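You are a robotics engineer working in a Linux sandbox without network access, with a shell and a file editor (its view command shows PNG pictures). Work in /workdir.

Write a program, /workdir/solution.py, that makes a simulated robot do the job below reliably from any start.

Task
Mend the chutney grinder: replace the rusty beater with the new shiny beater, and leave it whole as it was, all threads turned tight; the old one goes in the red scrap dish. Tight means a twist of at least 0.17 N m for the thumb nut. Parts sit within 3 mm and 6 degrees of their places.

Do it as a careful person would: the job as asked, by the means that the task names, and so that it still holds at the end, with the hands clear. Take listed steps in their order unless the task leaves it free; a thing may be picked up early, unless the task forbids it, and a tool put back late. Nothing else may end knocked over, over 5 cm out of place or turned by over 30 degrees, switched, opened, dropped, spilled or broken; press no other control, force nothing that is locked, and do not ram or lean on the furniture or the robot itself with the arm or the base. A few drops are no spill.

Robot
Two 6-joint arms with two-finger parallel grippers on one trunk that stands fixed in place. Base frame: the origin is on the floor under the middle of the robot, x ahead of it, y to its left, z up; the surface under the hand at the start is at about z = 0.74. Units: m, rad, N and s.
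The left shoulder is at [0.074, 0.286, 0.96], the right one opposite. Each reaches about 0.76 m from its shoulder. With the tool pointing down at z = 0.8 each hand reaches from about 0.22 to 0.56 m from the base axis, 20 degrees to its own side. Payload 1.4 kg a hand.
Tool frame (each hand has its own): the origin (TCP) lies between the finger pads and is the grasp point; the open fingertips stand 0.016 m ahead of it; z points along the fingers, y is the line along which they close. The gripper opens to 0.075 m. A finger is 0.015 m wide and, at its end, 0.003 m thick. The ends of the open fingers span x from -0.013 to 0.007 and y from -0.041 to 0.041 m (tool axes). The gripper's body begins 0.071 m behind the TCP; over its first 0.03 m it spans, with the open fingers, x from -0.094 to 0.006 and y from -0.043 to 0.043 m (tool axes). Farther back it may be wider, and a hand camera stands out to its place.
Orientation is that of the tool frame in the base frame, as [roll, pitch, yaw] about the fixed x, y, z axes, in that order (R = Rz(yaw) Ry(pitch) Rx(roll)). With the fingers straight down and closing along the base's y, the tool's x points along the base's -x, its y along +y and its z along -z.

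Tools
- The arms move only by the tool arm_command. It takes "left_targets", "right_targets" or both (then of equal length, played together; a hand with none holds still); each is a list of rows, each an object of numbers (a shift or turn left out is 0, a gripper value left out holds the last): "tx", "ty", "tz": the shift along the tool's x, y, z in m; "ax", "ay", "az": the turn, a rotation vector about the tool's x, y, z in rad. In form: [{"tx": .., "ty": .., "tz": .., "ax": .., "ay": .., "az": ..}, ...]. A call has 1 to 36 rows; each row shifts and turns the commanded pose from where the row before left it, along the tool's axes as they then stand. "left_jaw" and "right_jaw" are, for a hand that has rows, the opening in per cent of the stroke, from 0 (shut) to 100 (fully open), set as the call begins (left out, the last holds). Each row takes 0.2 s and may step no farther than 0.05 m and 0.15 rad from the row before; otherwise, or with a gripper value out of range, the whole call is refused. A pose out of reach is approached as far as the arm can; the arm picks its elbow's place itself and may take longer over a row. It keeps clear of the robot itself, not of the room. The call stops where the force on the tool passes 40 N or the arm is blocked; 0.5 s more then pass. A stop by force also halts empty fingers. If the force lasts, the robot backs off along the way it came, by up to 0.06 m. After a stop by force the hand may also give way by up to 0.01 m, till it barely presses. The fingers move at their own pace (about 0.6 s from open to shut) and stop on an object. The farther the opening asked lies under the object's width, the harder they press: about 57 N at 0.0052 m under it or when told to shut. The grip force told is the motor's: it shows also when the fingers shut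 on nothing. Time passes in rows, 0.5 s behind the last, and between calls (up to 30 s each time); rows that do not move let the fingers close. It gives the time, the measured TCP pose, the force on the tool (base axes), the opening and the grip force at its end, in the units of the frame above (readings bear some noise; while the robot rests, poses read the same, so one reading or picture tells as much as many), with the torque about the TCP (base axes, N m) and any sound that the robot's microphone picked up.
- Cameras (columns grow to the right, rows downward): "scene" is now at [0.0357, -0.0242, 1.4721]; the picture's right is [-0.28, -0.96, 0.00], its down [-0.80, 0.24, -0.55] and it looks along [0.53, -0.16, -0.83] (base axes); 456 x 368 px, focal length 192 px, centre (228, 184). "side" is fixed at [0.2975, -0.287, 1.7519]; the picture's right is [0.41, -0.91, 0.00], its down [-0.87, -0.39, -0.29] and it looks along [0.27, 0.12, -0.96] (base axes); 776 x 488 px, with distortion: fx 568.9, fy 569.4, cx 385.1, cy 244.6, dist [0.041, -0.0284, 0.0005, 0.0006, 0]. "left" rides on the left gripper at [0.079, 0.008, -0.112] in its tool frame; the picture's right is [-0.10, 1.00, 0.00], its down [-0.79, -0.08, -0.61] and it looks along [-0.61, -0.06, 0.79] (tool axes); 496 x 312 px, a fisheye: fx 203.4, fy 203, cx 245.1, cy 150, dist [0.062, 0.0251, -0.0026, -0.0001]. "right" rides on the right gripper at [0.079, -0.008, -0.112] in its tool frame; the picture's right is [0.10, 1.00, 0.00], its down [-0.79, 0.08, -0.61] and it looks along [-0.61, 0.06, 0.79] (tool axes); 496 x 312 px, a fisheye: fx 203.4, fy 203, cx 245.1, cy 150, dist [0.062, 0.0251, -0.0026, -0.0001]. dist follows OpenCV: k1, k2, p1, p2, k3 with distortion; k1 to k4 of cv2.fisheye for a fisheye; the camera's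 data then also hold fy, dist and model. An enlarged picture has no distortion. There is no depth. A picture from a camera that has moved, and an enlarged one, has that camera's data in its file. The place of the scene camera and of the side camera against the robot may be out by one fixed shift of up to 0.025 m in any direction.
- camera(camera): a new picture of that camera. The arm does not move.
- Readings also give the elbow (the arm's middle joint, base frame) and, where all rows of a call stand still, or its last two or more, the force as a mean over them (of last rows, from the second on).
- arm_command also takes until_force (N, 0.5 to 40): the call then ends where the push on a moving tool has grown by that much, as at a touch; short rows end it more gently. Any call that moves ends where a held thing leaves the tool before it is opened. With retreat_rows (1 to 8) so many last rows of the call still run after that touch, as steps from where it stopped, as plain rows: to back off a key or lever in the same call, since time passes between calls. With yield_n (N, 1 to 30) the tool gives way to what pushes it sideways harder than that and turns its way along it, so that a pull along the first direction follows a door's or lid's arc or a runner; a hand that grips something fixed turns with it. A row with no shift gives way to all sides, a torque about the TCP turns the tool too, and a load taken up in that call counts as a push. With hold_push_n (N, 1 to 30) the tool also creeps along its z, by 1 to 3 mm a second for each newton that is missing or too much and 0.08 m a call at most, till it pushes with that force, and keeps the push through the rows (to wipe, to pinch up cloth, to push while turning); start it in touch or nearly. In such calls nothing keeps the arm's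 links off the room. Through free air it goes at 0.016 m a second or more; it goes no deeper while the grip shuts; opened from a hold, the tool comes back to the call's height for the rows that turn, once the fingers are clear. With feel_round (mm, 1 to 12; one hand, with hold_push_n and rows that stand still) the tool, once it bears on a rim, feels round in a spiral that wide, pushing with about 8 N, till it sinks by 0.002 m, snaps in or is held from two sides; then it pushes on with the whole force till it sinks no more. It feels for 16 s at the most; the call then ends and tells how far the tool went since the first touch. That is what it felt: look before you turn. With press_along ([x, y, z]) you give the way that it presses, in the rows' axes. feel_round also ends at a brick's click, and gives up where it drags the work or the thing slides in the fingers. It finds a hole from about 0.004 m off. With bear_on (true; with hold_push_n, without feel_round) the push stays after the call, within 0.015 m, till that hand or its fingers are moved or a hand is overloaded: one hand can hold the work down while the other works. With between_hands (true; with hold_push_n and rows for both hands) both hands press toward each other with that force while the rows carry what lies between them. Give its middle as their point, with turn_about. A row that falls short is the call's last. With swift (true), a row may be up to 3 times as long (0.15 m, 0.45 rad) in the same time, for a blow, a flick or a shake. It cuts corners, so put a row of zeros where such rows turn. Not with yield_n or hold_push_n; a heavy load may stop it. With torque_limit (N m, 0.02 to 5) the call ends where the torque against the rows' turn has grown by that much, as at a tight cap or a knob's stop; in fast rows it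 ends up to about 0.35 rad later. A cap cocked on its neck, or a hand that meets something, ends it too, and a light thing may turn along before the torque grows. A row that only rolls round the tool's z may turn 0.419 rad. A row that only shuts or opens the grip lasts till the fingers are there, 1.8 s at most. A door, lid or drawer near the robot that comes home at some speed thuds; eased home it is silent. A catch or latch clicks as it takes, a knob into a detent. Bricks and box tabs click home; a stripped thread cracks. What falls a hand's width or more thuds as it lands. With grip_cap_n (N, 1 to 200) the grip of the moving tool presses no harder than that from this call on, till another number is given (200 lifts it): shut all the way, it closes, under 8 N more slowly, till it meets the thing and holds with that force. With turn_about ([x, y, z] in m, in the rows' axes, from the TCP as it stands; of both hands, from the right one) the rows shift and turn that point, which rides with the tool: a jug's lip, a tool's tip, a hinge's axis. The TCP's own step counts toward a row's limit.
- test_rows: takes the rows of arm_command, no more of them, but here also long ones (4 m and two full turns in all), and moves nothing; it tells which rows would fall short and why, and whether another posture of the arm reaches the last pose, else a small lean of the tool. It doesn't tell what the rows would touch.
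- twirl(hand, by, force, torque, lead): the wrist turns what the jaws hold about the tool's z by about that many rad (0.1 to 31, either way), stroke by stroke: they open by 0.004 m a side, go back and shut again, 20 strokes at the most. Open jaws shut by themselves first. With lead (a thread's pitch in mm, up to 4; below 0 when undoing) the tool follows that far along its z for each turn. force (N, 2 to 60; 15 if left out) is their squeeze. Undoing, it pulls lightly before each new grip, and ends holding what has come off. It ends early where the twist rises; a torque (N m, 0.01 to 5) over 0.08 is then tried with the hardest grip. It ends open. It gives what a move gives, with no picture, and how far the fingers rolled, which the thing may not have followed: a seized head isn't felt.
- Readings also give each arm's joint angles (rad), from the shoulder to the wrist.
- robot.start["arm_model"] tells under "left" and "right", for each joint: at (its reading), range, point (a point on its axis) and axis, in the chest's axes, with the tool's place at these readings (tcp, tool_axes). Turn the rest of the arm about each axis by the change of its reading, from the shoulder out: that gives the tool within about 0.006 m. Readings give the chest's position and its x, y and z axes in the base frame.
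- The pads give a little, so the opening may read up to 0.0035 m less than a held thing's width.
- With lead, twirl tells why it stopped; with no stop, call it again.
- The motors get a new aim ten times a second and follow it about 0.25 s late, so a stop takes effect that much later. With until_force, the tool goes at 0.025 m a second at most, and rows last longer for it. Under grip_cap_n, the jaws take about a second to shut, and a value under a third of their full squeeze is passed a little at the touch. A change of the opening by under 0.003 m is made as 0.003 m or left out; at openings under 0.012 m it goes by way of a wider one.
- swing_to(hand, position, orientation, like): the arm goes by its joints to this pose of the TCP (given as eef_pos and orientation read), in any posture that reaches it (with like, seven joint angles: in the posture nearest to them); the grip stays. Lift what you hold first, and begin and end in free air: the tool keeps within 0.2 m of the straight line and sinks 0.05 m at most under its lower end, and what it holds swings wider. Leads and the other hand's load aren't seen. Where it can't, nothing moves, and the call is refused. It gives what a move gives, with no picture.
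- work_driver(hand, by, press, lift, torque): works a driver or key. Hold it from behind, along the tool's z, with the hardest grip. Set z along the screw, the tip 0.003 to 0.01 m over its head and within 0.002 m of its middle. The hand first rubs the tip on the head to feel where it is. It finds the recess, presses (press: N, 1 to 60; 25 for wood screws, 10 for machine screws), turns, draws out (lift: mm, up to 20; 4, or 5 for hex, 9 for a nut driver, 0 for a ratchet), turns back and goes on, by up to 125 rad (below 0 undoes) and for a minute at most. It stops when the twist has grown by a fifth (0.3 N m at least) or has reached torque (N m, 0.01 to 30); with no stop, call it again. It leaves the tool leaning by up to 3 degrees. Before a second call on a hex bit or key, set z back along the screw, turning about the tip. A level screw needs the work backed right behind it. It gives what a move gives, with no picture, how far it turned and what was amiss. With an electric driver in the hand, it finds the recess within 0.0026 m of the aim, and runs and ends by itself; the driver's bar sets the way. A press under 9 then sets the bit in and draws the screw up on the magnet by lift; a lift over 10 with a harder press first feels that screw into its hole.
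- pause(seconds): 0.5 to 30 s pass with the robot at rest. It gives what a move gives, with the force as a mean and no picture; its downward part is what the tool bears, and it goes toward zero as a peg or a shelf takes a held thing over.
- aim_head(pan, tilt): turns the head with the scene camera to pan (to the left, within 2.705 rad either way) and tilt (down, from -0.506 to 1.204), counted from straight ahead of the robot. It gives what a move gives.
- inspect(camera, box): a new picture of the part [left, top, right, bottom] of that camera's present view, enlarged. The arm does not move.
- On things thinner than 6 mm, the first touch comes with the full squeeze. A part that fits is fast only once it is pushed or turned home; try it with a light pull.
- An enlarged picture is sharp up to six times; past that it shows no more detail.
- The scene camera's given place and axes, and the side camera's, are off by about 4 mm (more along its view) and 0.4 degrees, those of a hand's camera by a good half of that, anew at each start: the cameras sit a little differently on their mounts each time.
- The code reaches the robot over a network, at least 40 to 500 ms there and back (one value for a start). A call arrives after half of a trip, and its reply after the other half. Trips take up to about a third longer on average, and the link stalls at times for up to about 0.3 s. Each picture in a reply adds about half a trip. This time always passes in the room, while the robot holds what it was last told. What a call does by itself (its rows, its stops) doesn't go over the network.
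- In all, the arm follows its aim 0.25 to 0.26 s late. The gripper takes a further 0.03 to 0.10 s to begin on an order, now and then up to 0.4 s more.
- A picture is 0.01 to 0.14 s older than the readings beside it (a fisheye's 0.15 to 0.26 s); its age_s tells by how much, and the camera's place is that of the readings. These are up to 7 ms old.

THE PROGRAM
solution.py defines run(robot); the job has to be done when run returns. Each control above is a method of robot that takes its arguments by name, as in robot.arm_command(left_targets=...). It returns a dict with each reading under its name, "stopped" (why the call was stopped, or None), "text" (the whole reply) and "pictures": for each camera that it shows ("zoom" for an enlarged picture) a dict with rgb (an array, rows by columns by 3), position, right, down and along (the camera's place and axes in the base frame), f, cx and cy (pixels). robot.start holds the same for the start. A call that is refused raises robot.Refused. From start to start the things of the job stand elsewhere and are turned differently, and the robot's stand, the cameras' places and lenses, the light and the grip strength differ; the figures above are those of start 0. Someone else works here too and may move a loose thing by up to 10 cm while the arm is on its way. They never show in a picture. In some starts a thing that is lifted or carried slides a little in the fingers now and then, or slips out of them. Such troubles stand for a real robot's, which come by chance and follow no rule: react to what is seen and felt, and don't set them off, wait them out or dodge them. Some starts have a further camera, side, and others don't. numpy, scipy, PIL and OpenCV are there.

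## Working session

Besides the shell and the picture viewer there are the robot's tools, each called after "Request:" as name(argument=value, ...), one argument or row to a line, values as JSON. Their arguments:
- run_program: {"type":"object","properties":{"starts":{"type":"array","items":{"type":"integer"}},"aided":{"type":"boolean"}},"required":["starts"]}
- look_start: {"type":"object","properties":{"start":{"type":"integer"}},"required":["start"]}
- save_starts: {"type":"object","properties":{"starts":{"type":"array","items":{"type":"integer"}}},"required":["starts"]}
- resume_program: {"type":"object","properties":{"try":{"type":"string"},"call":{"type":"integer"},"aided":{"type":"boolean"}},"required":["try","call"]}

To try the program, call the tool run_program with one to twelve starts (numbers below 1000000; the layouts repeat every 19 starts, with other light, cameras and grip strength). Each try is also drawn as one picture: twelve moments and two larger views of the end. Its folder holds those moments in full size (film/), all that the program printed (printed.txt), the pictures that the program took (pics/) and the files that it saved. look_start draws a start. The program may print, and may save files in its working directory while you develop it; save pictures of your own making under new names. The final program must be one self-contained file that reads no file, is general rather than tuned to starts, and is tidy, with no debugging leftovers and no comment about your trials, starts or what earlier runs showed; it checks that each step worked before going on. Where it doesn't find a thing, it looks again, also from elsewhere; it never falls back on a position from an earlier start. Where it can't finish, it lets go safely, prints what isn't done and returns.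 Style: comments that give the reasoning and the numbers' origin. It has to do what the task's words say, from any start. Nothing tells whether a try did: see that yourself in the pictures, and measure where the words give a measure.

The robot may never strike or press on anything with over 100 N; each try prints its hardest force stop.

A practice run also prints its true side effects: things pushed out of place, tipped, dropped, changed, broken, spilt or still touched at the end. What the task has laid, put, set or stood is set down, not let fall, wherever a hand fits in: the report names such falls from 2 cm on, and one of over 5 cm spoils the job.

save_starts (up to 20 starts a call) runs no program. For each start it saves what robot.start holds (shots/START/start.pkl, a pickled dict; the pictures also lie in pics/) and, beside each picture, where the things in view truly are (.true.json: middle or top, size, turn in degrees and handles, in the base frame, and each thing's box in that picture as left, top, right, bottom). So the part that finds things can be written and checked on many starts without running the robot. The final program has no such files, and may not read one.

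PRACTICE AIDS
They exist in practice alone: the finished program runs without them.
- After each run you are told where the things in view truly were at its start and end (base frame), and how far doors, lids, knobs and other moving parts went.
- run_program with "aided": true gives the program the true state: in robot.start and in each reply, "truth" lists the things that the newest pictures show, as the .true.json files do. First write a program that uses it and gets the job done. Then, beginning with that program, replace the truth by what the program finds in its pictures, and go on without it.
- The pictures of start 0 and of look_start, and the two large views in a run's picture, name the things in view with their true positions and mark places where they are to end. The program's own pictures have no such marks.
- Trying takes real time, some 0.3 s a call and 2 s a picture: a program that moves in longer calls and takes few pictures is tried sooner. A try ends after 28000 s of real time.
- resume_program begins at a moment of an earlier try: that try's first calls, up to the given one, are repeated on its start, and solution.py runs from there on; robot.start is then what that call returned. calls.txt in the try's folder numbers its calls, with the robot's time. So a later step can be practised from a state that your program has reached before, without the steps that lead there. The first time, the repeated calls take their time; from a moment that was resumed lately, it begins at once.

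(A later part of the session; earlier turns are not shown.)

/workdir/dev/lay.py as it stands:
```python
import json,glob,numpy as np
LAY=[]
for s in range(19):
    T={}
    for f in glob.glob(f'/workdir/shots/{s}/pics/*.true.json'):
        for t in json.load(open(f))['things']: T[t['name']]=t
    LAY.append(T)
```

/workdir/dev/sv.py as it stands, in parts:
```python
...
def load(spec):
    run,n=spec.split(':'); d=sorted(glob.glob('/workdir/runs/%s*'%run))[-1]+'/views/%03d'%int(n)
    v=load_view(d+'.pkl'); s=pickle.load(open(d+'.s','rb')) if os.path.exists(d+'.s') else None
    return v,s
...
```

```bash
cd /workdir && cat src/p7_moves.py; sed -n 1,330p src/p8_job.py
```

```text
# ---------------------------------------------------------------- sliding the jar by the lid's fin

class FinGrip(namedtuple("FinGrip", "hand flip lean")):
    def pose(self, centre, yaw):
        # The fin stands from 0.122 to 0.144 m over the bench.
        return grasp_pose(at_height(centre, TABLE_Z + 0.1275), yaw + self.flip, self.lean)

    def margin(self, centre, yaw, rise=0.0):
        p, R = self.pose(centre, yaw)
        return self.hand.margin(p + rise * UP, R)


def plan_slide(hands, start, goal):
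    """The first of as few slides as the joints allow from pose to pose (centre, yaw): grip, centre, yaw.

    The jar keeps to the straight line; how far it has turned at each change of grip is searched on a grid.
    """
    grips = [FinGrip(*how) for how in product(hands, (0, np.pi), (0.0, 0.25, -0.25, 0.5, -0.5, 0.75, -0.75))]
    nodes = np.array(list(product(range(7), range(13))))
    poses = [(start[0] + (goal[0] - start[0]) * i / 6, start[1] + (goal[1] - start[1]) * j / 12) for i, j in nodes]
    held = np.array([[grip.margin(*pose) for pose in poses] for grip in grips])
    clear = np.array([[grip.margin(*pose, rise=0.025) for pose in poses] for grip in grips])
    line = np.rint(nodes[:, None, None] + (nodes[None, :, None] - nodes[:, None, None])
                   * np.linspace(0, 1, 13)[:, None]).astype(int) @ [13, 1]
    room = np.minimum(held[:, line].min(-1), np.minimum(clear[:, :, None], clear[:, None, :]))
    # More than 0.2 rad of room gains nothing; beyond that an upright hand is surest.
    room = np.minimum(room, 0.2) - np.array([0.3 * grip.lean ** 2 for grip in grips])[:, None, None]
    choice, room = room.argmax(0), room.max(0)
    best, first, ways = room[0], np.arange(len(nodes)), []
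    for changes in range(3):
        if best[-1] > 0:        # a change of grip has to gain 0.03 rad where room is short
            ways.append((min(best[-1], 0.12) - 0.03 * changes, first[-1]))
        through = np.minimum(best[:, None], room)
        best, first = through.max(0), first[through.argmax(0)]
    if not ways:
        raise Failed("the jar stands where no hand can take hold of it")
    node = max(ways)[1]
    return (grips[choice[0, node]], *poses[node])


# ---------------------------------------------------------------- the job

WORK_YAW = np.radians(133)      # at work, the jar's handle points to the left arm
HANDLE_WIDTH = 0.021
PITCH, NUT_TURNS = 0.00125, 6   # the stud is M8, with 7.5 mm of thread in the nut
LEANS = (0.2, 0.0, 0.35, 0.5, 0.6, 0.7, 0.75, 0.8, 0.85, 0.9, 0.95)


def handle_yaw(yaw):
    """Counted so that the handle swings round by the robot's side, where nothing stands."""
    return wrap(yaw + 1.9) - 1.9


class Job:
    """The jar is light and loose, so the left hand holds its handle while the right one does the work."""

    def __init__(self, robot):
        self.bench = Bench()
        self.left, self.right = (Hand(robot, hand, self.bench) for hand in ("left", "right"))
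        self.home = None        # where the jar stood
        self.views = []         # the right hand's pictures of the whole bench
        self.undone = 0.0       # turns by which the nut stands off its seat

    def steps(self):
        bench = self.bench
        return [("look round", self.look_round),
                ("lay the shiny beater ready", self.lay_new_beater_ready),
                ("bring the jar between the hands", self.bring_jar),
                ("hold the jar", self.hold_jar),
                ("take off the lid", lambda: self.put_on_tray(bench.lid)),
                ("take off the thumb nut", lambda: self.put_on_tray(bench.nut)),
                ("take off the collar", lambda: self.put_on_tray(bench.collar)),
                ("put the rusty beater in the scrap dish", self.scrap_old_beater),
                ("fit the shiny beater", lambda: self.fit(bench.new, bench.stud)),
                ("fit the collar", lambda: self.fit(bench.collar, bench.new)),
                ("screw on the thumb nut", self.screw_on_nut),
                ("tighten the thumb nut", self.tighten_nut),
                ("shut the lid", self.shut_lid),
                ("put the jar back", self.put_jar_back)]

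    def attempt(self, step):
        """Does a step; where a part slips out of the fingers, finds it and begins the step again."""
        for _ in range(4):
            try:
                return step()
            except Slipped as slip:
                dbg("NOTE", slip)  # DEV
                self.find_fallen(slip.part)
        raise Failed("the part keeps slipping out of the fingers")

    def find_fallen(self, part):
        hand, stud, below = self.right, self.bench.stud, part.at
        hand.grip(part.width + 0.016)
        hand.rise(0.04)
        if self.bench.holder and flat_distance(below.p, stud.at.p) < 0.07:
            part.put(stud.at.p + self.seat(part) * UP, below.R, in_jar=True)
            if hand.view(part, 0.01):
                return
            part.put(below.p, below.R)
        hand.find(part)

    def let_go_safely(self):
        """After a failure: sets down what the right hand holds, frees the jar and takes both hands away."""
        hand = self.right

        def set_down():
            if hand.held and not hand.held.in_jar:
                hand.set_down(self.on_tray, self.bench.tray)

        def draw_back():
            hand.held = None
            hand.grip(min(hand.width + 0.016, 0.075))
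            hand.rise(0.05)

        for move in (set_down, draw_back, self.release_jar, hand.park):
            try:
                move()
            except (Failed, hand.robot.Refused) as trouble:
                print("While letting go:", trouble)

    # ------------------------------------------------------------ getting ready

    def look_round(self):
        bench, views = self.bench, {}
        for hand in (self.right, self.left):
            hand.swing(hand.parked, down(0.0))
        for hand in (self.left, self.right):
            views[hand] = hand.survey()
            agreeing = hand.errors.fit(views[hand])
            dbg("calibration", hand.hand, agreeing, np.degrees(hand.errors.x[:6]).round(2), hand.errors.x[6:].round(4))  # DEV
            if agreeing < 500:
                raise Failed(f"the {hand.hand} hand's pictures don't show enough to place it by")
            hand.aim_here()
            hand.swing(hand.parked, down(0.0))
        # The arms' frames are out by some millimetres in height, and the trunk leans by about a degree.
        # The tray's wide rim tells what is level and how high the table is; the left hand, which
        # hardly sees the tray, takes its height from the jar.
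        tray = self.spot(bench.tray, views[self.right], 0.03)
        for hand, foot in ((self.right, tray.p), (self.left, self.spot(bench.jar, views[self.left], 0.03).p)):
            hand.errors.level(foot, tray.R[:, 2])
            hand.aim_here()
            for view in views[hand]:
                hand.errors.place(view)
        self.views = views[self.right]
        for thing in (bench.jar, bench.tray, bench.dish):
            thing.at = self.spot(thing, self.views, 0.002)
            thing.at.p[2] = TABLE_Z
        bench.limit = bench.tray.at.p[1] - 0.12

    def spot(self, thing, views, tilt):
        """Finds a large thing anywhere on the bench, from the survey's pictures."""
        sightings = locate(thing, views, np.array([0.55, -0.15, TABLE_Z]), 0.25, [0.005] * 3 + [tilt, tilt, 0.1])
        log_sighting(self.right, thing, None, sightings)  # DEV
        if sightings[0].fit < SURE:
            raise Failed(f"the {thing.name} is nowhere to be seen")
        return sightings[0]

    def on_tray(self):
        """Plans to set the held part on the tray, as near to its own place there as there is room."""
        bench, hand = self.bench, self.right
        part, tray, others, plans = hand.held, bench.tray.at, bench.lying_besides(hand.held), []
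        offset = {bench.lid: (0.0, -0.04), bench.nut: (-0.085, 0.07), bench.collar: (-0.04, 0.07)}.get(part, (0.04, 0.06))
        for x, y in product(np.arange(-6, 7) * 0.015, repeat=2):
            p = at_height(tray.p[:2] + offset + (x, y), TABLE_Z + FLOOR)
            if bench.lies_in(bench.tray, p, 0.018 + min(part.radius, 0.05)) and all(
                    room_between(p + part.outline, other.placed_posts()) > 0.012 for other in others):
                for roll in np.arange(-3, 4) * 0.3:
                    # The part is turned about the upright so that the hand stands at this roll.
                    yaw = hand.azimuth(p) + roll - yaw_of(hand.hold.R.T)
                    plans.append(Plan(6 * np.hypot(x, y) + 0.1 * abs(roll), *hand.pose_for(p, rot_z(yaw)), None))
        return hand.best_of(plans, part.width + 0.016)

    def pick_anyhow(self, part):
        hand = self.right
        if part.in_jar:
            self.take_out(part)
        elif hand.grasp(part, lambda: hand.plan_grasp(part, LEANS)):
            hand.rise(0.02, step=0.007)
        else:
            raise Failed(f"the {part.name} lies out of reach")

    def put_on_tray(self, part):
        self.pick_anyhow(part)
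        self.right.set_down(self.on_tray, self.bench.tray)

    def lay_new_beater_ready(self):
        """It lies so far off that the hand must lean to reach it; from the tray it can be taken upright."""
        hand, bench, new = self.right, self.bench, self.bench.new
        if new.at is None:
            sheet = Sheet((0.4, bench.limit), (0.85, 0.2), 0.002)
            guesses = [guess for guess in search(BEATER, self.views, sheet, TABLE_Z, count=200)
                       if bench.level(guess.p) == TABLE_Z and room_between(guess.p[None], bench.posts()) > 0.025]
            log_sighting(hand, new, None, guesses[:4])  # DEV
            new.at = guesses[0]
            hand.find(new)
        self.put_on_tray(new)

    def slide_jar(self, goal, goal_yaw):
        jar = self.bench.jar
        for _ in range(10):
            start, yaw = at_height(jar.at.p, 0), handle_yaw(jar.at.yaw)
            if flat_distance(start, goal) < 0.015 and abs(yaw - handle_yaw(goal_yaw)) < 0.12:
                return
            grip, end, end_yaw = plan_slide((self.right, self.left), (start, yaw), (at_height(goal, 0), handle_yaw(goal_yaw)))
            hand = grip.hand
            dbg("jar move", hand.hand, False, grip.flip, grip.lean, start, yaw, "->", end, end_yaw)  # DEV
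            (self.left if hand is self.right else self.right).park()
            hand.travel(*hand.above(*grip.pose(start, yaw), 0.045), 0.04)
            if not hand.sight(jar, 0.03):
                hand.find(jar)
                continue
            if flat_distance(jar.at.p, start) > 0.02 or abs(handle_yaw(jar.at.yaw) - yaw) > 0.15:
                continue
            start, yaw = at_height(jar.at.p, 0), handle_yaw(jar.at.yaw)
            p, R = grip.pose(start, yaw)
            hand.move(*hand.above(p, R, 0.025))
            if hand.move(p, R, step=0.008, rest=1):
                hand.settle(0.001, tries=3)
                if abs(hand.grip(0) - self.bench.lid.width) < 0.003:
                    self.home = self.home or jar.at
                    # Taking most of the jar's weight lets it slide without tipping; lifting it would pull the lid off.
                    n = int(max(abs(end_yaw - yaw) / 0.08, flat_distance(start, end) / 0.008)) + 2
                    poses = [grip.pose(start + (end - start) * u, yaw + (end_yaw - yaw) * u) for u in np.arange(n + 1) / n]
                    hand.follow([(p + 0.002 * UP, R) for p, R in poses] + poses[-1:], rest=1)
                    p, R = hand.pose()
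                    jar.at = Sighting(at_height(end + p - poses[-1][0], TABLE_Z), rot_z(yaw_of(R) - grip.flip))
            hand.grip(0.04)
            hand.rise(0.045)
            if not hand.sight(jar, 0.03):
                hand.find(jar)
        raise Failed("the jar doesn't slide to where it should")

    @property
    def work_place(self):
        """The tray lies at the bench's front edge, and the jar's foot must stay on the bench."""
        tray = self.bench.tray.at.p
        return np.array([max(0.41, tray[0] - 0.045), max(-0.09, tray[1] + 0.22), 0])

    def bring_jar(self):
        self.slide_jar(self.work_place, WORK_YAW)

    def hold_jar(self):
        """The left hand takes the handle almost level, which leaves the room over the jar free."""
        hand, bench, jar = self.left, self.bench, self.bench.jar
        for _ in range(4):
            self.right.park()
            if not (hand.overlook(jar.at.p + LID_SEAT * UP, 0.07) and hand.sight(jar, 0.03)):
                hand.find(jar)
            if flat_distance(jar.at.p, self.work_place) > 0.03 or abs(wrap(jar.at.yaw - WORK_YAW)) > 0.2:
                self.bring_jar()
                continue
            p, R = at_height(jar.at.p + 0.11 * heading(jar.at.yaw), 0.82), down(jar.at.yaw + np.pi, 1.2)
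            hand.travel(p + 0.065 * UP, R, 0.05)
            if hand.move(p, R, step=0.01, rest=1):
                hand.settle(0.0015, tries=3)
                if abs(hand.grip(0) - HANDLE_WIDTH) < 0.003:
                    outline = (p + np.r_[body_points(hand.width), finger_points(hand.width)] @ R.T - jar.at.p) @ jar.at.R
                    bench.holder = Thing("left hand", None, [(x, y, 0.004, z) for x, y, z in outline])
                    bench.holder.at = jar.at
                    return self.look_into_jar()
                hand.grip(0.05)
            hand.rise(0.065)
        raise Failed("the left hand gets no hold of the jar's handle")

    def look_into_jar(self):
        """The two arms' frames differ by up to a centimetre, so the right hand places the held jar for itself."""
        hand, bench, jar = self.right, self.bench, self.bench.jar
        hand.travel(*hand.above(*grasp_pose(jar.at.p + (LID_SEAT + bench.lid.grip) * UP, jar.at.yaw + np.pi, 0), 0.04), 0.03)
        if not hand.sight(jar, 0.03):
            hand.find(jar)
        bench.holder.at, bench.stud.at = jar.at, Sighting(jar.at.p + STUD_FOOT * UP, np.eye(3))
        jar.reshape(None, OPEN_JAR_POSTS)       # from here on the lid counts as a part by itself
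        for part in (bench.lid, bench.nut, bench.collar, bench.old):
            part.put(bench.stud.at.p + self.seat(part) * UP, rot_z(jar.at.yaw), in_jar=True)

    def release_jar(self):
        if self.bench.holder:
            self.bench.holder = None
            self.left.grip(0.05)
            self.left.rise(0.07, step=0.012)
            self.left.park()

    # ------------------------------------------------------------ taking apart

    def seat(self, part):
        """How high over the flange the part's foot is when it is in the jar."""
        bench = self.bench
        return {bench.collar: BEATER_HEIGHT, bench.nut: BEATER_HEIGHT + COLLAR_HEIGHT + PITCH * self.undone,
                bench.lid: LID_SEAT - STUD_FOOT}.get(part, 0.0)

    @property
    def free_yaws(self):
        """The yaws at which the right hand's broad side stays clear of the left hand."""
        yaw = wrap(self.bench.jar.at.yaw - WORK_YAW) + WORK_YAW
        return yaw - 3.65, yaw - 1.0

    def take_out(self, part):
        """Takes a part from its place in the jar and lifts it clear."""
        hand, bench = self.right, self.bench
        if part is bench.lid:
            self.pull_lid()
        elif part is bench.nut:
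            self.unscrew_nut()
        else:
            self.grasp_on_stud(part, lambda: hand.plan_grasp(part, (part.lean,), self.free_yaws, 0))
            self.lift_off_stud()

    def pull_lid(self):
        hand, lid, yaw = self.right, self.bench.lid, self.bench.jar.at.yaw
        if not hand.grasp(lid, lambda: hand.plan_grasp(lid, (lid.lean,), (yaw + 2.6, yaw + 3.7))):
            raise Failed("the lid is out of reach")
        for _ in range(10):
            hand.rise(0.003, rest=1)
            if "pop" in hand.heard:
                break
        if not hand.rise(0.015, step=0.005, rest=2) or hand.force[2] < -8:
            hand.move(*hand.pose_for(lid.at.p, lid.at.R), step=0.005)
            raise Failed("the lid doesn't come off")
        lid.in_jar = False

    def grasp_on_stud(self, part, planner):
        part.put(self.bench.stud.at.p + self.seat(part) * UP, part.at.R, in_jar=True)
        if not self.right.grasp(part, planner):
            raise Failed(f"there is no way to take hold of the {part.name}")

    def lift_off_stud(self):
        hand = self.right
        if not hand.rise(self.bench.stud.at.p[2] + STUD_HEIGHT + 0.01 - hand.held_at().p[2], step=0.006):
            raise Failed(f"the {hand.held.name} sticks on the stud")
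        hand.held.in_jar = False

    def nut_pose(self, yaw):
        return grasp_pose(self.bench.nut.at.p + self.bench.nut.grip * UP, yaw, 0.0)

    def grasp_nut(self, yaw):
        nut = self.bench.nut
        self.grasp_on_stud(nut, lambda: Plan(0, *self.nut_pose(yaw), (nut.at.p, nut.width)))

    def nut_is_free(self):
        """Pulls at the nut. In free air the motors read 4 N at most; on its thread it lifts the jar."""
        hand, p = self.right, self.right.p
        for _ in range(4):
            hand.move(hand.p + 0.004 * UP, rest=2)
            if hand.force[2] < -6.5:
                hand.move(p, step=0.005)
                return False
        self.undone, self.bench.nut.in_jar = NUT_TURNS, False
        return True

    def unscrew_nut(self):
        hand, nut, (first, last) = self.right, self.bench.nut, self.free_yaws
        self.grasp_nut(first)
        for stroke in range(1, 25):
            self.undone += (last - first) / (2 * np.pi)
            nut.at.p[2] += PITCH * (last - first) / (2 * np.pi)
            hand.move(*self.nut_pose(last), angle=0.14)
            if self.undone > NUT_TURNS - 1.5 and self.nut_is_free():
                return
            self.regrip_nut(first, look=stroke % 4 == 0)
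        raise Failed("the thumb nut doesn't come off")

    def regrip_nut(self, yaw, look):
        hand, nut = self.right, self.bench.nut
        hand.held = None
        hand.move(*self.nut_pose(yaw), angle=0.14, jaw=nut.width + 0.014, wait=2)
        if look:
            hand.reset()
            if hand.sight(nut, 0.005):
                hand.move(*self.nut_pose(yaw))
        if abs(hand.grip(0) - nut.width) > 0.002:
```

```bash
cd /workdir && sed -n 331,540p src/p8_job.py; cat src/p9_run.py dev/devlib.py dev/devrun.py
```

```text
            raise Failed("the thumb nut is no longer between the fingers")
        p, R = hand.pose()
        hand.held, hand.hold = nut, Sighting((nut.at.p - p) @ R * [1, 0, 1], R.T)

    def into_dish(self):
        """Plans to set the held beater in the dish. Leaning further for reach lets one blade touch first."""
        hand, dish, plans = self.right, self.bench.dish.at, []
        outline, azimuth = hand.held.outline, hand.azimuth(dish.p)
        for roll, lean, short in product(np.arange(-6, 7) * 0.1, np.arange(0.2, 1.11, 0.05), (0, 0.005, 0.01, 0.015)):
            R = down(azimuth + roll, lean) @ hand.hold.R
            rise = -(outline @ R[2]).min()
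            p = at_height(dish.p - short * heading(azimuth), TABLE_Z + FLOOR + rise)
            if np.abs((p + outline @ R.T - dish.p) @ dish.R)[:, :2].max() < 0.043:
                plans.append(Plan(25 * rise + 10 * short, *hand.pose_for(p, R), rise))
        return hand.best_of(plans, hand.held.width + 0.016)

    def scrap_old_beater(self):
        hand, bench, old, dish = self.right, self.bench, self.bench.old, self.bench.dish
        for _ in range(3):
            self.pick_anyhow(old)
            if not (hand.overlook(dish.at.p, dish.radius) and hand.sight(dish, 0.03)):
                hand.find(dish)
            hand.set_down(self.into_dish, dish)
            if not hand.sight(old, 0.03):
                hand.find(old)
            if bench.lies_in(dish, old.at.p, 0.025):
                return
        raise Failed("the rusty beater doesn't stay in the dish")

    # ------------------------------------------------------------ putting together

    def take_to_fit(self, part):
        """Takes the part with the hand at the lean that it needs in the jar, if need be by way of the tray."""
        hand = self.right
        if part.in_jar:
            return self.take_out(part)
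        for _ in range(2):
            if hand.grasp(part, lambda: hand.plan_grasp(part, (part.lean,), dearest=0)):
                return hand.rise(0.02, step=0.007)
            self.put_on_tray(part)
        raise Failed(f"there is no way to take hold of the {part.name}")

    def take_anew(self, part):
        """For a part that has slid too far in the fingers."""
        self.right.set_down(self.on_tray, self.bench.tray)
        self.take_to_fit(part)

    def seated(self, yaw):
        """The hand's pose with the held part in its place. A round part is turned so that the hand
        stands at the yaw; the beater is turned to it itself, or half a turn on."""
        hand, part = self.right, self.right.held
        to_hand = yaw_of(hand.hold.R.T)
        if isinstance(part, Beater):
            yaw += np.pi * (abs(wrap(yaw + to_hand - np.mean(self.free_yaws))) > np.pi / 2)
        else:
            yaw -= to_hand
        return hand.pose_for(self.bench.stud.at.p + self.seat(part) * UP, rot_z(yaw))

    def offer(self, part, under, yaws):
        """Brings the held part to 5 mm over the stud's tip, having looked at both. False if the part
        sits so badly in the fingers that the hand has no room to seat it at these yaws."""
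        hand = self.right
        tip = (STUD_HEIGHT - self.seat(part)) * UP
        p, R = self.seated(yaws[0])
        hand.travel(p + tip + 0.035 * UP + R @ (0, 0.018, 0), R)       # from here the part doesn't hide the stud
        if not hand.sight(under, 0.008) and not hand.view(under, 0.015):
            raise Failed(f"the {under.name} is not in its place")
        if not hand.check_hold():
            return False
        poses = [self.seated(yaw) for yaw in yaws]
        dbg("NOTE room", min(hand.margin(*pose) for pose in poses), hand.clearance(poses, hand.width + 0.016, touching=True))  # DEV
        if min(hand.margin(*pose) for pose in poses) < 0 or hand.clearance(poses, hand.width + 0.016) < -0.002:
            return False
        p, R = poses[0]
        hand.move(p + tip + 0.025 * UP, R)
        hand.move(p + tip + 0.006 * UP, R, step=0.008, rest=1)
        hand.settle(0.0007, upright=False)
        return True

    def fit(self, part, under):
        """Slides the beater or the collar down the stud."""
        hand, stud = self.right, self.bench.stud
        self.take_to_fit(part)
        # The low blades lie along the handle, as the old ones did; tightening drags them on by about 3 degrees.
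        yaw = self.bench.jar.at.yaw + 0.05 if isinstance(part, Beater) else np.mean(self.free_yaws) + 0.5
        for tries in range(6):
            if not self.offer(part, under, [yaw]):
                self.take_anew(part)
                continue
            (p, R), tip = self.seated(yaw), stud.at.p[2] + STUD_HEIGHT
            part.in_jar = True
            hand.move(hand.p - 0.015 * UP, step=0.003, rest=2)
            if hand.held_at().p[2] < tip - 0.004 and hand.move(p - 0.002 * UP, R, step=0.005, rest=2):
                if hand.pose()[0][2] < p[2] + 0.003:
                    hand.let_go(in_jar=True)
                    part.at.p = stud.at.p + self.seat(part) * UP
                    hand.rise(tip + 0.03 - hand.p[2])
                    return
            self.lift_off_stud()
            if tries % 2:
                self.take_anew(part)
        raise Failed(f"the {part.name} doesn't go onto the stud")

    def start_nut(self):
        """Sets the nut on the stud and turns it till the thread holds it."""
        hand, bench, nut, (last, first) = self.right, self.bench, self.bench.nut, self.free_yaws
        self.take_to_fit(nut)
        yaws = np.linspace(first, last, 20)
        for tries in range(6):
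            if not self.offer(nut, bench.collar, yaws):
                self.take_anew(nut)
                continue
            # Aiming 3 mm under the thread's start presses the nut on with some 10 N, so that it bites.
            poses = [(p - 0.003 * UP, R) for p, R in map(self.seated, yaws)]
            hand.move(*poses[0], step=0.003, rest=1)
            hand.follow(poses[1:])
            nut.put(at_height(bench.stud.at.p, hand.held_at().p[2]), np.eye(3), in_jar=True)
            hand.move(at_height(hand.p, hand.pose()[0][2]))
            if not self.nut_is_free():
                return
            if tries % 2:
                self.take_anew(nut)
        raise Failed("the thumb nut doesn't take the thread")

    def screw_on_nut(self):
        hand, nut, (last, first) = self.right, self.bench.nut, self.free_yaws
        self.start_nut()
        for stroke in range(25):
            self.regrip_nut(first, look=stroke % 4 == 0)
            self.undone -= (first - last) / (2 * np.pi)
            nut.at.p[2] -= PITCH * (first - last) / (2 * np.pi)
            if not hand.move(*self.nut_pose(last), angle=0.14, torque_limit=0.15):
                if nut.at.p[2] < self.bench.stud.at.p[2] + BEATER_HEIGHT + COLLAR_HEIGHT + 0.003:
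                    self.undone = 0.0
                    return
        raise Failed("the thumb nut doesn't come down on the collar")

    def tighten_nut(self):
        """Turns on in small steps till the twist is 0.3 N m over the wrist's own friction."""
        hand, (last, first) = self.right, self.free_yaws
        if not hand.held:
            self.grasp_nut(first)
        hand.held = None
        hand.move(*self.nut_pose(first), angle=0.14, jaw=self.bench.nut.width + 0.014, wait=2)
        friction = []
        for i in range(1, 5):
            hand.move(*self.nut_pose(first - 0.05 * i), rest=3)
            friction.append(hand.torque[2])
        friction, most = max(friction), 0
        self.regrip_nut(first - 0.2, look=False)
        for yaw in np.arange(first - 0.2, last, -0.04):
            hand.move(*self.nut_pose(yaw), rest=2)
            most = max(most, hand.torque[2] - friction)
            if most > 0.3:
                break
        dbg("twist", most, friction)  # DEV
        hand.let_go(in_jar=True)
        hand.rise(0.04)
        if not hand.sight(self.bench.nut, 0.005):
            hand.find(self.bench.nut)
        if most < 0.2:
            raise Failed("the thumb nut doesn't get tight")

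    def shut_lid(self):
        """The lid's plug fits closely and cocks if set straight, so one edge goes in first."""
        hand, bench, lid, jar = self.right, self.bench, self.bench.lid, self.bench.jar
        self.take_to_fit(lid)
        seat, R = bench.stud.at.p.copy(), rot_z(jar.at.yaw)
        side = R[:, 1]      # the edge nearest to the arm, so that the tilt adds to its reach

        def tilted(tilt, short, up):
            edge, tip = seat + 0.056 * side, turn(np.cross(UP, side) * tilt)
            return hand.pose_for(edge + tip @ (seat - edge) - short * side + up * UP, tip @ R)

        for height in (0.001, 0.003, -0.001, 0.001):
            seat[2] = jar.at.p[2] + LID_SEAT + height
            hand.travel(*tilted(0.12, 0.006, 0.025))
            hand.check_hold()
            hand.move(*tilted(0.12, 0.006, 0.02))
            hand.settle(0.001)
            hand.move(*tilted(0.12, 0.006, 0.003), step=0.005)
            hand.move(*tilted(0.12, -0.004, 0.003), step=0.003, rest=2)
            hand.follow([tilted(tilt, -0.004, 0.0006 + 0.02 * tilt) for tilt in np.linspace(0.11, 0, 12)], rest=2)
            for depth in np.arange(1, 6) * 0.003:
                if "snap" in hand.heard or not hand.move(*tilted(0, -0.002, -depth), step=0.002, rest=2):
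                    break
            if "snap" in hand.heard:
                hand.move(at_height(hand.p, hand.pose()[0][2]))
                hand.let_go(in_jar=True)
                hand.rise(0.045)
                jar.reshape(CLOSED_JAR, CLOSED_JAR_POSTS)
                if not hand.sight(jar):
                    raise Failed("the lid doesn't sit on the jar")
                return
            hand.move(*tilted(0, 0, 0.025), step=0.005)
        raise Failed("the lid doesn't snap shut")

    def put_jar_back(self):
        self.release_jar()
        self.slide_jar(self.home.p, self.home.yaw)
        for hand in (self.left, self.right):
            hand.park()


def run(robot):
    job = Job(robot)
    steps = job.steps()
    for done, (_, step) in enumerate(steps):
        try:
            job.attempt(step)
        except (Failed, robot.Refused) as trouble:
            job.let_go_safely()
            print(f"Stopped because {trouble}. Not done: {'; '.join(what for what, _ in steps[done:])}.")
            return
    print("The grinder has its new beater and is shut again; the rusty beater lies in the scrap dish.")


import os, sys, pickle, time
np.set_printoptions(precision=4, suppress=True, linewidth=220)
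_OUT = open('out.txt', 'w', buffering=1) if os.path.exists('.link') else sys.stdout
_NCALL = [0]
def dbg(*a):
    print(*a, file=_OUT)
def log_call(arm, rows, options):
    r = arm.reply; h = arm.hand; p, R = arm.pose()
    if rows:
        with open('cmds.pkl', 'ab') as f: pickle.dump((r['t'], h, None if r['stopped'] else (arm.command, arm.p, arm.R, arm.trim)), f)
    extra = [l for l in r['text'].split('\n') if not l.startswith(('left_', 'right_', 'chest', 'head', 't:')) and 'joints allow' not in l and 'stops so far' not in l]
    dbg('  .', h[0], 't%.1f' % r['t'], 'n%d' % len(rows), {k.replace(h + '_', ''): (round(v, 2) if isinstance(v, float) else v) for k, v in options.items()} or '', p, 'e', ((p - arm.p) * 1000).round(1), np.degrees(turn_of(R @ arm.R.T)).round(1), 'F', arm.force.round(1), 'T', arm.torque, 'w', arm.width, 'g', r[h + '_grip_force'], extra or '')
_NV = [0]
TRUTH = {}
def log_view(arm, view, T=None):
    _NV[0] += 1
    os.makedirs('views', exist_ok=True)
    view.num = _NV[0]; view.hand = arm.hand; view.width = arm.width; view.truth = {t['name']: t for t in T or []}; TRUTH.update(view.truth)
    pickle.dump(view.__dict__, open('views/%03d.pkl' % _NV[0], 'wb'))
    dbg('  view', _NV[0], arm.hand[0])
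def load_view(f):
    v = View.__new__(View); v.__dict__.update(pickle.load(open(f, 'rb'))); v.fields = {}; v.covers = v.__dict__.get('covers') or gripper_solids(v.width); return v
def survey_views(n, hand, run='008'):
    out = []
    for d in pickle.load(open(sorted(__import__('glob').glob('/workdir/runs/*_start%d/cal.pkl' % n))[-1], 'rb'))[hand]['V']:
        v = View.__new__(View); v.__dict__.update(d); v.covers = gripper_solids(0.075); v.fields = {}; out.append(v)
    return out
def truth(robot, names=None, cam='side'):
    r = robot.camera(camera=cam)
    T = {t['name']: t for t in r.get('truth', [])}
    if names:
        dbg('    truth', *[(n, T[n].get('centre'), T[n].get('yaw'), T[n].get('tilt')) for n in names if n in T])
    return T
def cached_arms(robot, f):
    D = pickle.load(open(f, 'rb')); A = {}
    for h in SIDE:
        a = A[h] = Arm.__new__(Arm); a.robot, a.hand, a.side, a.reply = robot, h, SIDE[h], robot.start
        a.errors = ArmErrors.__new__(ArmErrors); a.errors.__dict__.update(D[h]['E']); a.aim_here(); a.lens = View(pickle.load(open('/workdir/shots/0/start.pkl', 'rb'))['pictures'][h])
    return A
def resume_arms(robot, cal, run):
    A = cached_arms(robot, cal)
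    if os.path.exists('/workdir/runs/%s/cmds.pkl' % run):
      with open('/workdir/runs/%s/cmds.pkl' % run, 'rb') as f, open('cmds.pkl', 'ab') as g:
        while True:
            try: e = pickle.load(f)
            except EOFError: break
            if e[0] > robot.start['t'] + 0.05: break
            pickle.dump(e, g); a = A[e[1]]
            if e[2]: a.command, a.p, a.R, a.trim = (e[2] + (np.zeros(3),))[:4]
            else: a.aim_here()
    return A['left'], A['right']
def tr(robot, *names, cam='right'):
    T = truth(robot, None, cam)
    dbg('   T', *['%s %s y%d t%d;' % (n.split()[-1], T[n]['centre'], T[n]['yaw'], T[n]['tilt']) if n in T else n + ' unseen' for n in names], '| hand')
    return T
NAMES = {'jar': 'chutney jar', 'tray': 'brass tray', 'lid': 'chutney jar lid', 'collar': 'sealing collar'}
def true_foot(name, T):
    t = T.get(NAMES.get(name, name)) or T.get('red ' + name)
    if t is None: return None
    if 'centre' not in t: return at_height(t['top'], 0.74), t['yaw'], 0
    y = np.radians(t['yaw']); off = {'jar': 0.023, 'lid': 0.017}.get(name, 0)
    return np.array(t['centre']) - off * heading(y) - t['size'][2] / 2 * UP, t['yaw'], t['tilt']
def log_sighting(hand, thing, view, S, guess=None):
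    T = view.truth if view is not None else TRUTH
    s = S[0] if S else None; t = true_foot(thing.name, T); guess = guess or thing.at
    if view is not None:
        pickle.dump(dict(name=thing.name, shape=[k for k, v in globals().items() if v is (thing.loose_shape if hand.held is thing else thing.shape)][0], S=[x.__dict__ for x in S], guess=guess and guess.__dict__, true=t), open('views/%03d.s' % view.num, 'wb'))
    if s is None: dbg('S', thing.name, 'none'); return
    dbg('S', hand.hand[0], 'v%s' % getattr(view, 'num', '-'), thing.name + ('*' if hand.held is thing else ''), s.p, 'y%.0f t%.1f' % tuple(np.degrees([s.yaw, s.tilt])), 'fit', [round(float(x.fit), 2) for x in S],
        'dguess', '' if guess is None else ((s.p - guess.p) * 1000).round(1), 'dtrue', '' if t is None else '%s y%.0f t%d' % (((s.p - t[0]) * 1000).round(1), np.degrees(wrap(s.yaw - np.radians(t[1]), np.pi)), t[2]))
def save_state(job, i):
    class P(pickle.Pickler):
        def persistent_id(self, o):
            if o is job.right.robot: return 'robot'
            if isinstance(o, Shape): return [k for k, v in globals().items() if v is o][0]
            if isinstance(o, type) and o.__name__ in globals() and globals()[o.__name__] is o and o.__module__ == Job.__module__: return o.__name__
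    for v in getattr(job, 'views', []): v.fields = {}
    t = max(job.left.reply['t'], job.right.reply['t'])
    with open('state_%02d.pkl' % i, 'wb') as f: P(f).dump((t, i, job))
def load_state(robot, f):
    class U(pickle.Unpickler):
        def persistent_load(self, k): return robot if k == 'robot' else globals()[k]
    return U(open(f, 'rb')).load()
def run(robot):
    import traceback
    first = 0
    if robot.start['t'] > 1:
        f = open('/workdir/dev/resume.txt').read().strip(); t, first, job = load_state(robot, f); dbg('resumed', f, t, robot.start['t'])
    else:
        job = Job(robot)
    stop = int(open('/workdir/dev/stop.txt').read()) if os.path.exists('/workdir/dev/stop.txt') else 99
    for i, (what, step) in enumerate(job.steps()):
        if i < first: continue
        if i >= stop: return
        if i: save_state(job, i)
        dbg('STEP', i, what, 't%.1f' % max(job.left.reply['t'], job.right.reply['t']), 'cpu %.0f' % time.process_time())
        try: job.attempt(step)
        except Exception:
            dbg('ERROR', traceback.format_exc()); print('failed at', what, traceback.format_exc()[-300:]); job.let_go_safely(); return
    dbg('DONE'); print('done')
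```

```bash
cd /workdir && cat dev/tt.py dev/odd.py dev/s.sh dev/mock.py; ls runs | tail -15; python3 dev/tt.py 043_start6 'chutney jar' | head -40
```

```text
# tt.py RUN NAME : truth of a thing over the logged views (changes only)
import sys,glob,pickle,numpy as np
d=sorted(glob.glob('/workdir/runs/%s*'%sys.argv[1]))[-1]
for name in sys.argv[2:]:
  last=None;o=[]
  for f in sorted(glob.glob(d+'/views/*.pkl')):
    v=pickle.load(open(f,'rb'));t=v['truth'].get(name)
    if t:
        c=np.r_[t.get('centre',t.get('top')),t['yaw']/1000,t.get('tilt',0)/1000]
        if last is None or np.abs(c-last).max()>0.0015: o.append('v%d %s y%d t%d'%(v['num'],c[:3].tolist(),t['yaw'],t.get('tilt',0)));last=c
  print(name,'; '.join(o))
# odd.py RUN : unusual things in the logs: poor fits, slides in the hand, big moves, stops, sounds
import sys,glob,re,numpy as np
for d in sorted(glob.glob('/workdir/runs/%s*'%sys.argv[1])):
    o=[];step=0
    for l in open(d+'/out.txt'):
        if l.startswith('STEP'): step=int(l.split()[1])
        m=re.match(r'S (\w) v(\S+) (.*?) \[.*? t([\d.]+) fit \[([\d.]+).*dguess (\[.*?\])?',l)
        if m and m[2]!='-':
            g=np.array(m[6][1:-1].split(),float) if m[6] else np.zeros(3); f=float(m[5]); held=m[3].endswith('*')
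            if f<0.55 or np.linalg.norm(g)>(2.5 if held else 16): o.append('%d:v%s %s f%.2f %s'%(step,m[2],m[3],f,g.round(0).astype(int).tolist()))
        if l.startswith('  . '):
            x=re.search(r"\['(.*)'\]",l)
            if x and not re.fullmatch(r"heard: (a )?(pop|snap).*|.*torque.*",x[1]): o.append('%d:%s'%(step,x[1][:70]))
        if l.startswith(('NOTE the','ERROR','   refused')) or 'Failed:' in l: o.append('%d:%s'%(step,l.strip()[:90]))
    print(d.split('/')[-1],' | '.join(o))
#!/bin/bash
# s.sh RUN [pattern]: compact log of run(s)
cd /workdir; for d in runs/$1*; do echo "== $d"; grep -E "${2:-^(S|STEP|calib|ERR|jar|twist|DONE|NOTE)}" $d/out.txt | sed 's/fit \[\([0-9.]*\)[^]]*\]/f\1/; s/  */ /g; s/\[ /[/g' | cut -c1-${3:-170}; done
# kinematic dry run of the planning on the 19 layouts
import sys; sys.path.insert(0,'/workdir/dev')
import lib
from lib import *
from lay import LAY
import traceback
START=pickle.load(open('/workdir/shots/0/start.pkl','rb'))
class Rob:
    start=START
    class Refused(Exception): pass
LOG=[]
class MH(Hand):
    _w=0.075; rows=0; want=0.0; heard='pop snap'; tq=0
    def pose(self): return (self.p,self.R) if hasattr(self,'p') else Arm.pose(self)
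    width=property(lambda s:s._w)
    force=property(lambda s:np.array([0,0,s.fz]));fz=0
    torque=property(lambda s:np.array([0,0,s.tq]))
    def reset(self): self.command=forward(self.hand,self.errors.joints_for(self.p,self.R));self.trim=np.zeros(3);self.unsure=False
    def _send(self,rows,jaw=None,**o):
        MH.rows+=len(rows)+4
        if jaw is not None: self._w=jaw if jaw>0 else self.want
        if 'torque_limit' in o: 
            self.n=getattr(self,'n',0)+1
            return self.n<14
        return True
    def follow(self,poses,**o):
        m=min(self.margin(*x) for x in poses);self.worst=min(getattr(self,'worst',9),m)
        return super().follow(poses,**o)
    def sight(self,thing,within=0,around=None):
        thing.lost=False
        MH.looks+=1
        if thing is self.bench.jar and thing.shape is CLOSED_JAR: self.want=0.0133
        lens=self.lens_at(self.p,self.R);P,_=thing.shape.seen_from((lens.p-thing.at.p)@thing.at.R);P=thing.at.p+P@thing.at.R.T
        v=lens.shows(P,lens.project(P)).mean()
        if v<0.6: LOG.append('vis:%s%.2f'%(thing.name,v))
        return True
    def still_there(self,t): MH.looks+=1;return True
    def check_hold(self): MH.looks+=1;return True
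    def best_of(self,plans,opening,ignoring=()):
        b=super().best_of(plans,opening,ignoring)
        if b and isinstance(b.detail,tuple): self.want=b.detail[1]
        self.last=b and (b,self.margin(b.p,b.R),self.clearance([(b.p,b.R)],opening,ignoring,True))
        return b
    def grasp(self,part,planner):
        self.want=part.width;return super().grasp(part,planner)
    def grip(self,o,**k):
        if o==0 and self.p[2]<0.83 and self.R[2,2]>-0.8 and self.bench.jar.at and flat_distance(self.p,self.bench.jar.at.p)<0.115 and self.p[2]>0.8: self.want=0.021
        if getattr(self,'last',None) and np.linalg.norm(self.last[0].p-self.p)<0.003:
            b,m,c=self.last;self.last=None
            LOG.append('%s[L%.2f r%.1f m%.2f c%.0f%s]'%('G' if o==0 else 'P',np.arccos(-b.R[2,2]),wrap(yaw_of(b.R)-self.azimuth(b.p)),m,c*1e3,' fall%.0f'%(b.detail*1e3) if isinstance(b.detail,float) else ' blade' if b.detail and b.detail[1]<0.01 else ''))
        return super().grip(o,**k)
def dry(n,T=None,verbose=False,rng=None):
    T=T or LAY[n];lib.Hand=MH;LOG.clear();MH.rows=MH.looks=0
    lib.dbg=lambda *a:(LOG.append('jar:%s%s%.2f'%(a[1][0],'H' if a[2] else 'f',a[4])) if a[0]=='jar move' else LOG.append('room%.2f/%.0f'%(a[1],a[2]*1e3)) if a[0]=='NOTE room' else None)
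    lib.log_sighting=lambda *a:None
    j=Job(Rob);b=j.bench
    for h in (j.left,j.right):
        h.p,h.R=h.parked,down(0)
        if rng is not None: h.errors.x[1:6]=rng.normal(0,1,5)*[.01,.01,.05,.05,.05]
    for t in (b.jar,b.tray,b.dish,b.new):
        p,y,_=true_foot(t.name,T);t.at=Sighting(at_height(p,0.74),rot_z(np.radians(y)))
    b.tray.at.R=rot_z(b.tray.at.yaw+np.pi/2);b.limit=b.tray.at.p[1]-0.12
    g=b.new.at;b.new.at=None;b.new.lost=False;lib.search=lambda *a,**k:[g];j.views=[]
    cnt=[0]
    def free():
        cnt[0]+=1
        if cnt[0]==4: j.undone,b.nut.in_jar=6,False
        return cnt[0]==4
    j.nut_is_free=free
    t0=time.time()
    for i,(what,step) in enumerate(j.steps()):
        if i==0: continue
        LOG.append('|%d'%i)
        if 'tighten' in what: MH.torque=property(lambda s:np.array([0,0,(j.free_yaws[1]-yaw_of(s.R))*0.5]))
        try: step()
        except Failed as e: LOG.append('FAILED '+str(e));break
    print(n,' '.join(LOG),'worst %.2f %.2f'%(j.left.worst if hasattr(j.left,'worst') else 9,j.right.worst),'t%d looks%d cpu%.0f'%(MH.rows*0.2,MH.looks,time.time()-t0))
if __name__=='__main__':
    for n in [int(a) for a in sys.argv[1:]] or range(19): dry(n)
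040_start3
041_start18
042_start4
043_start10
043_start11
043_start12
043_start13
043_start14
043_start15
043_start16
043_start17
043_start6
043_start7
043_start8
043_start9
chutney jar v1 [0.409, -0.047, 0.795] y-72 t0; v30 [0.396, -0.07, 0.795] y133 t0; v37 [0.399, -0.068, 0.795] y134 t0; v40 [0.401, -0.066, 0.795] y135 t0; v59 [0.399, -0.068, 0.795] y134 t0; v69 [0.41, -0.052, 0.795] y-71 t0
```

```bash
cd /workdir && cat > dev/ends.py <<'E'
# ends.py RUN : true yaws of jar, lid, beater at the end and at the start
import sys,glob,pickle,numpy as np
for d in sorted(glob.glob('/workdir/runs/%s*'%sys.argv[1])):
    seq={}
    for f in sorted(glob.glob(d+'/views/*.pkl')):
        v=pickle.load(open(f,'rb'))
        for k,t in v['truth'].items(): seq.setdefault(k,[]).append((v['num'],t['yaw']))
    def ch(k):
        o=[]
        for n,y in seq[k]:
            if not o or o[-1][1]!=y: o.append((n,y))
        return ' '.join('%d:%d'%x for x in o)
    print(d[-7:],'jar',ch('chutney jar'),'| lid',ch('chutney jar lid')[-40:],'| new',ch('shiny beater')[-30:])
E
python3 dev/ends.py 043; python3 dev/odd.py 043 | cut -c1-420; ls runs/043_start6; ls -la . | head -30
```

```text
043_start10 7:v45 rusty beater f0.52 [0, 0, 1]
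043_start11 6:v45 collar* f0.68 [3, 0, -2] | 7:v47 rusty beater f0.50 [0, 0, 1]
043_start12 6:v47 collar* f0.74 [3, 0, -2]
043_start13 6:v43 collar* f0.70 [3, 0, -1] | 7:v45 rusty beater f0.54 [0, -1, 2]
043_start14 10:v57 thumb nut f0.29 [31, -14, 1] | 10:v58 thumb nut f0.75 [38, -12, 0]
043_start15 10:v60 thumb nut f0.54 [-2, -2, 2]
043_start16 
043_start17 6:v43 collar* f0.70 [2, 0, -2]
043_start6 6:v43 collar* f0.65 [2, 1, -1] | 12:v64 lid f0.88 [57, 17, 2]
043_start7 12:v64 lid f0.90 [60, 10, 2]
043_start8 1:stopped in row 4 (right hand): the held thing left the tool; the comma | 1:NOTE the shiny beater slipped out of the fingers | 1:v27 shiny beater f0.72 [34, 36, 0] | 12:v67 lid* f0.74 [1, -1, -3]
043_start9 1:v27 shiny beater* f0.72 [-1, 1, -8] | 8:v52 shiny beater* f0.70 [-1, 0, -7]
calls.txt
cmds.pkl
film
film.png
out.txt
pics
printed.txt
solution.py
state_01.pkl
state_02.pkl
state_03.pkl
state_04.pkl
state_05.pkl
state_06.pkl
state_07.pkl
state_08.pkl
state_09.pkl
state_10.pkl
state_11.pkl
state_12.pkl
state_13.pkl
views
total 144
drwxr-xr-x  8 agent agent   4096 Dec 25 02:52 .
drwxr-xr-x 22 root  root    4096 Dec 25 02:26 ..
drwxr-xr-x  4 agent agent   4096 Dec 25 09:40 dev
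drwxr-xr-x  2 agent agent   4096 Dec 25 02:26 pics
drwxr-xr-x 63 agent agent   4096 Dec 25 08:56 runs
drwxr-xr-x 21 agent agent   4096 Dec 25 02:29 shots
-rw-r--r--  1 agent agent 102399 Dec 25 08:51 solution.py
drwxr-xr-x  2 agent agent   4096 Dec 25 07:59 src
drwxr-xr-x  3 agent agent   4096 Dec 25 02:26 start0
-rw-r--r--  1 agent agent    675 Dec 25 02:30 tab.pyTraceback (most recent call last):
  File "/workdir/dev/ends.py", line 7, in <module>
    for k,t in v['truth'].items(): seq.setdefault(k,[]).append((v['num'],t['yaw']))
                                                                         ~^^^^^^^
KeyError: 'yaw'
```

```bash
cd /workdir && sed -i "s/append((v\['num'\],t\['yaw'\]))/append((v['num'],t.get('yaw')))/" dev/ends.py && python3 dev/ends.py 043; cat runs/043_start6/printed.txt | cut -c1-600; head -5 runs/043_start6/calls.txt | cut -c1-300; wc -l runs/043_start6/calls.txt; ls runs/043_start6/pics | wc -l; df -h /workdir | tail -1; du -sh runs
```

```text
start10 jar 1:-123 30:134 38:135 62:136 68:-124 | lid -123 30:134 34:168 65:135 66:134 68:-125 | new -43 59:-44 60:-43 63:-44 68:57
start11 jar 1:-54 30:-82 32:134 48:135 61:134 68:135 70:134 72:-85 74:-56 | lid 6:167 38:168 67:135 68:134 72:-85 74:-56 | new 54 53:137 65:136 72:-83 74:-54
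start12 jar 1:-113 30:-112 34:134 38:135 43:136 69:137 74:-113 76:-111 | lid 112 34:134 38:168 71:134 74:-116 76:-114 | new :-45 70:-44 72:-45 74:66 76:68
start13 jar 1:-107 30:134 32:133 34:134 40:135 61:134 64:135 70:-106 | lid :133 34:167 36:168 67:134 68:133 70:-108 | new 32 27:94 51:136 65:135 70:-106
start14 jar 1:-71 30:133 34:134 37:135 65:136 66:135 71:-69 | lid 1:-71 30:133 34:153 68:134 69:133 71:-71 | new 109 27:95 51:136 66:135 71:-69
start15 jar 1:-116 30:135 37:136 39:137 60:136 69:-115 | lid 1:-116 30:135 34:152 66:135 69:-116 | new 130 27:-87 51:-43 64:-44 69:65
start16 jar 1:-32 30:134 34:135 38:136 40:137 59:136 62:137 68:-35 | lid 1:-32 30:134 34:-174 65:135 68:-37 | new 42 53:-43 62:-42 63:-43 68:145
start17 jar 1:-78 30:133 68:-81 | lid :-78 30:133 34:-159 65:134 66:133 68:-82 | new 56 51:136 59:135 63:134 68:-80
_start6 jar 1:-72 30:133 34:134 39:135 59:134 69:-71 | lid 0:133 34:153 53:155 66:134 67:133 69:-73 | new 62 51:-44 59:-45 67:-46 69:109
_start7 jar 1:-81 30:133 32:135 37:136 40:137 59:136 60:137 69:-79 | lid 0:133 32:135 34:153 53:155 66:135 69:-82 | new 37 53:138 59:137 60:138 69:-79
_start8 jar 1:-83 32:134 34:135 36:136 41:137 61:136 62:137 70:-83 | lid 2:134 34:135 36:152 67:136 68:135 70:-84 | new -42 61:-43 63:-42 65:-43 70:97
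_start9 jar 1:-22 30:134 37:135 40:136 59:135 68:-25 | lid 1:-22 30:134 34:-173 65:134 68:-26 | new 94 51:136 53:137 59:136 68:-25
done
1 0.8 s swing_to
2 2.4 s arm_command
3 3.2 s swing_to
4 4.6 s arm_command
5 6.0 s arm_command
433 runs/043_start6/calls.txt
146
/dev/vda        252G  4.7G   77G   6% /
3.2G	runs
```

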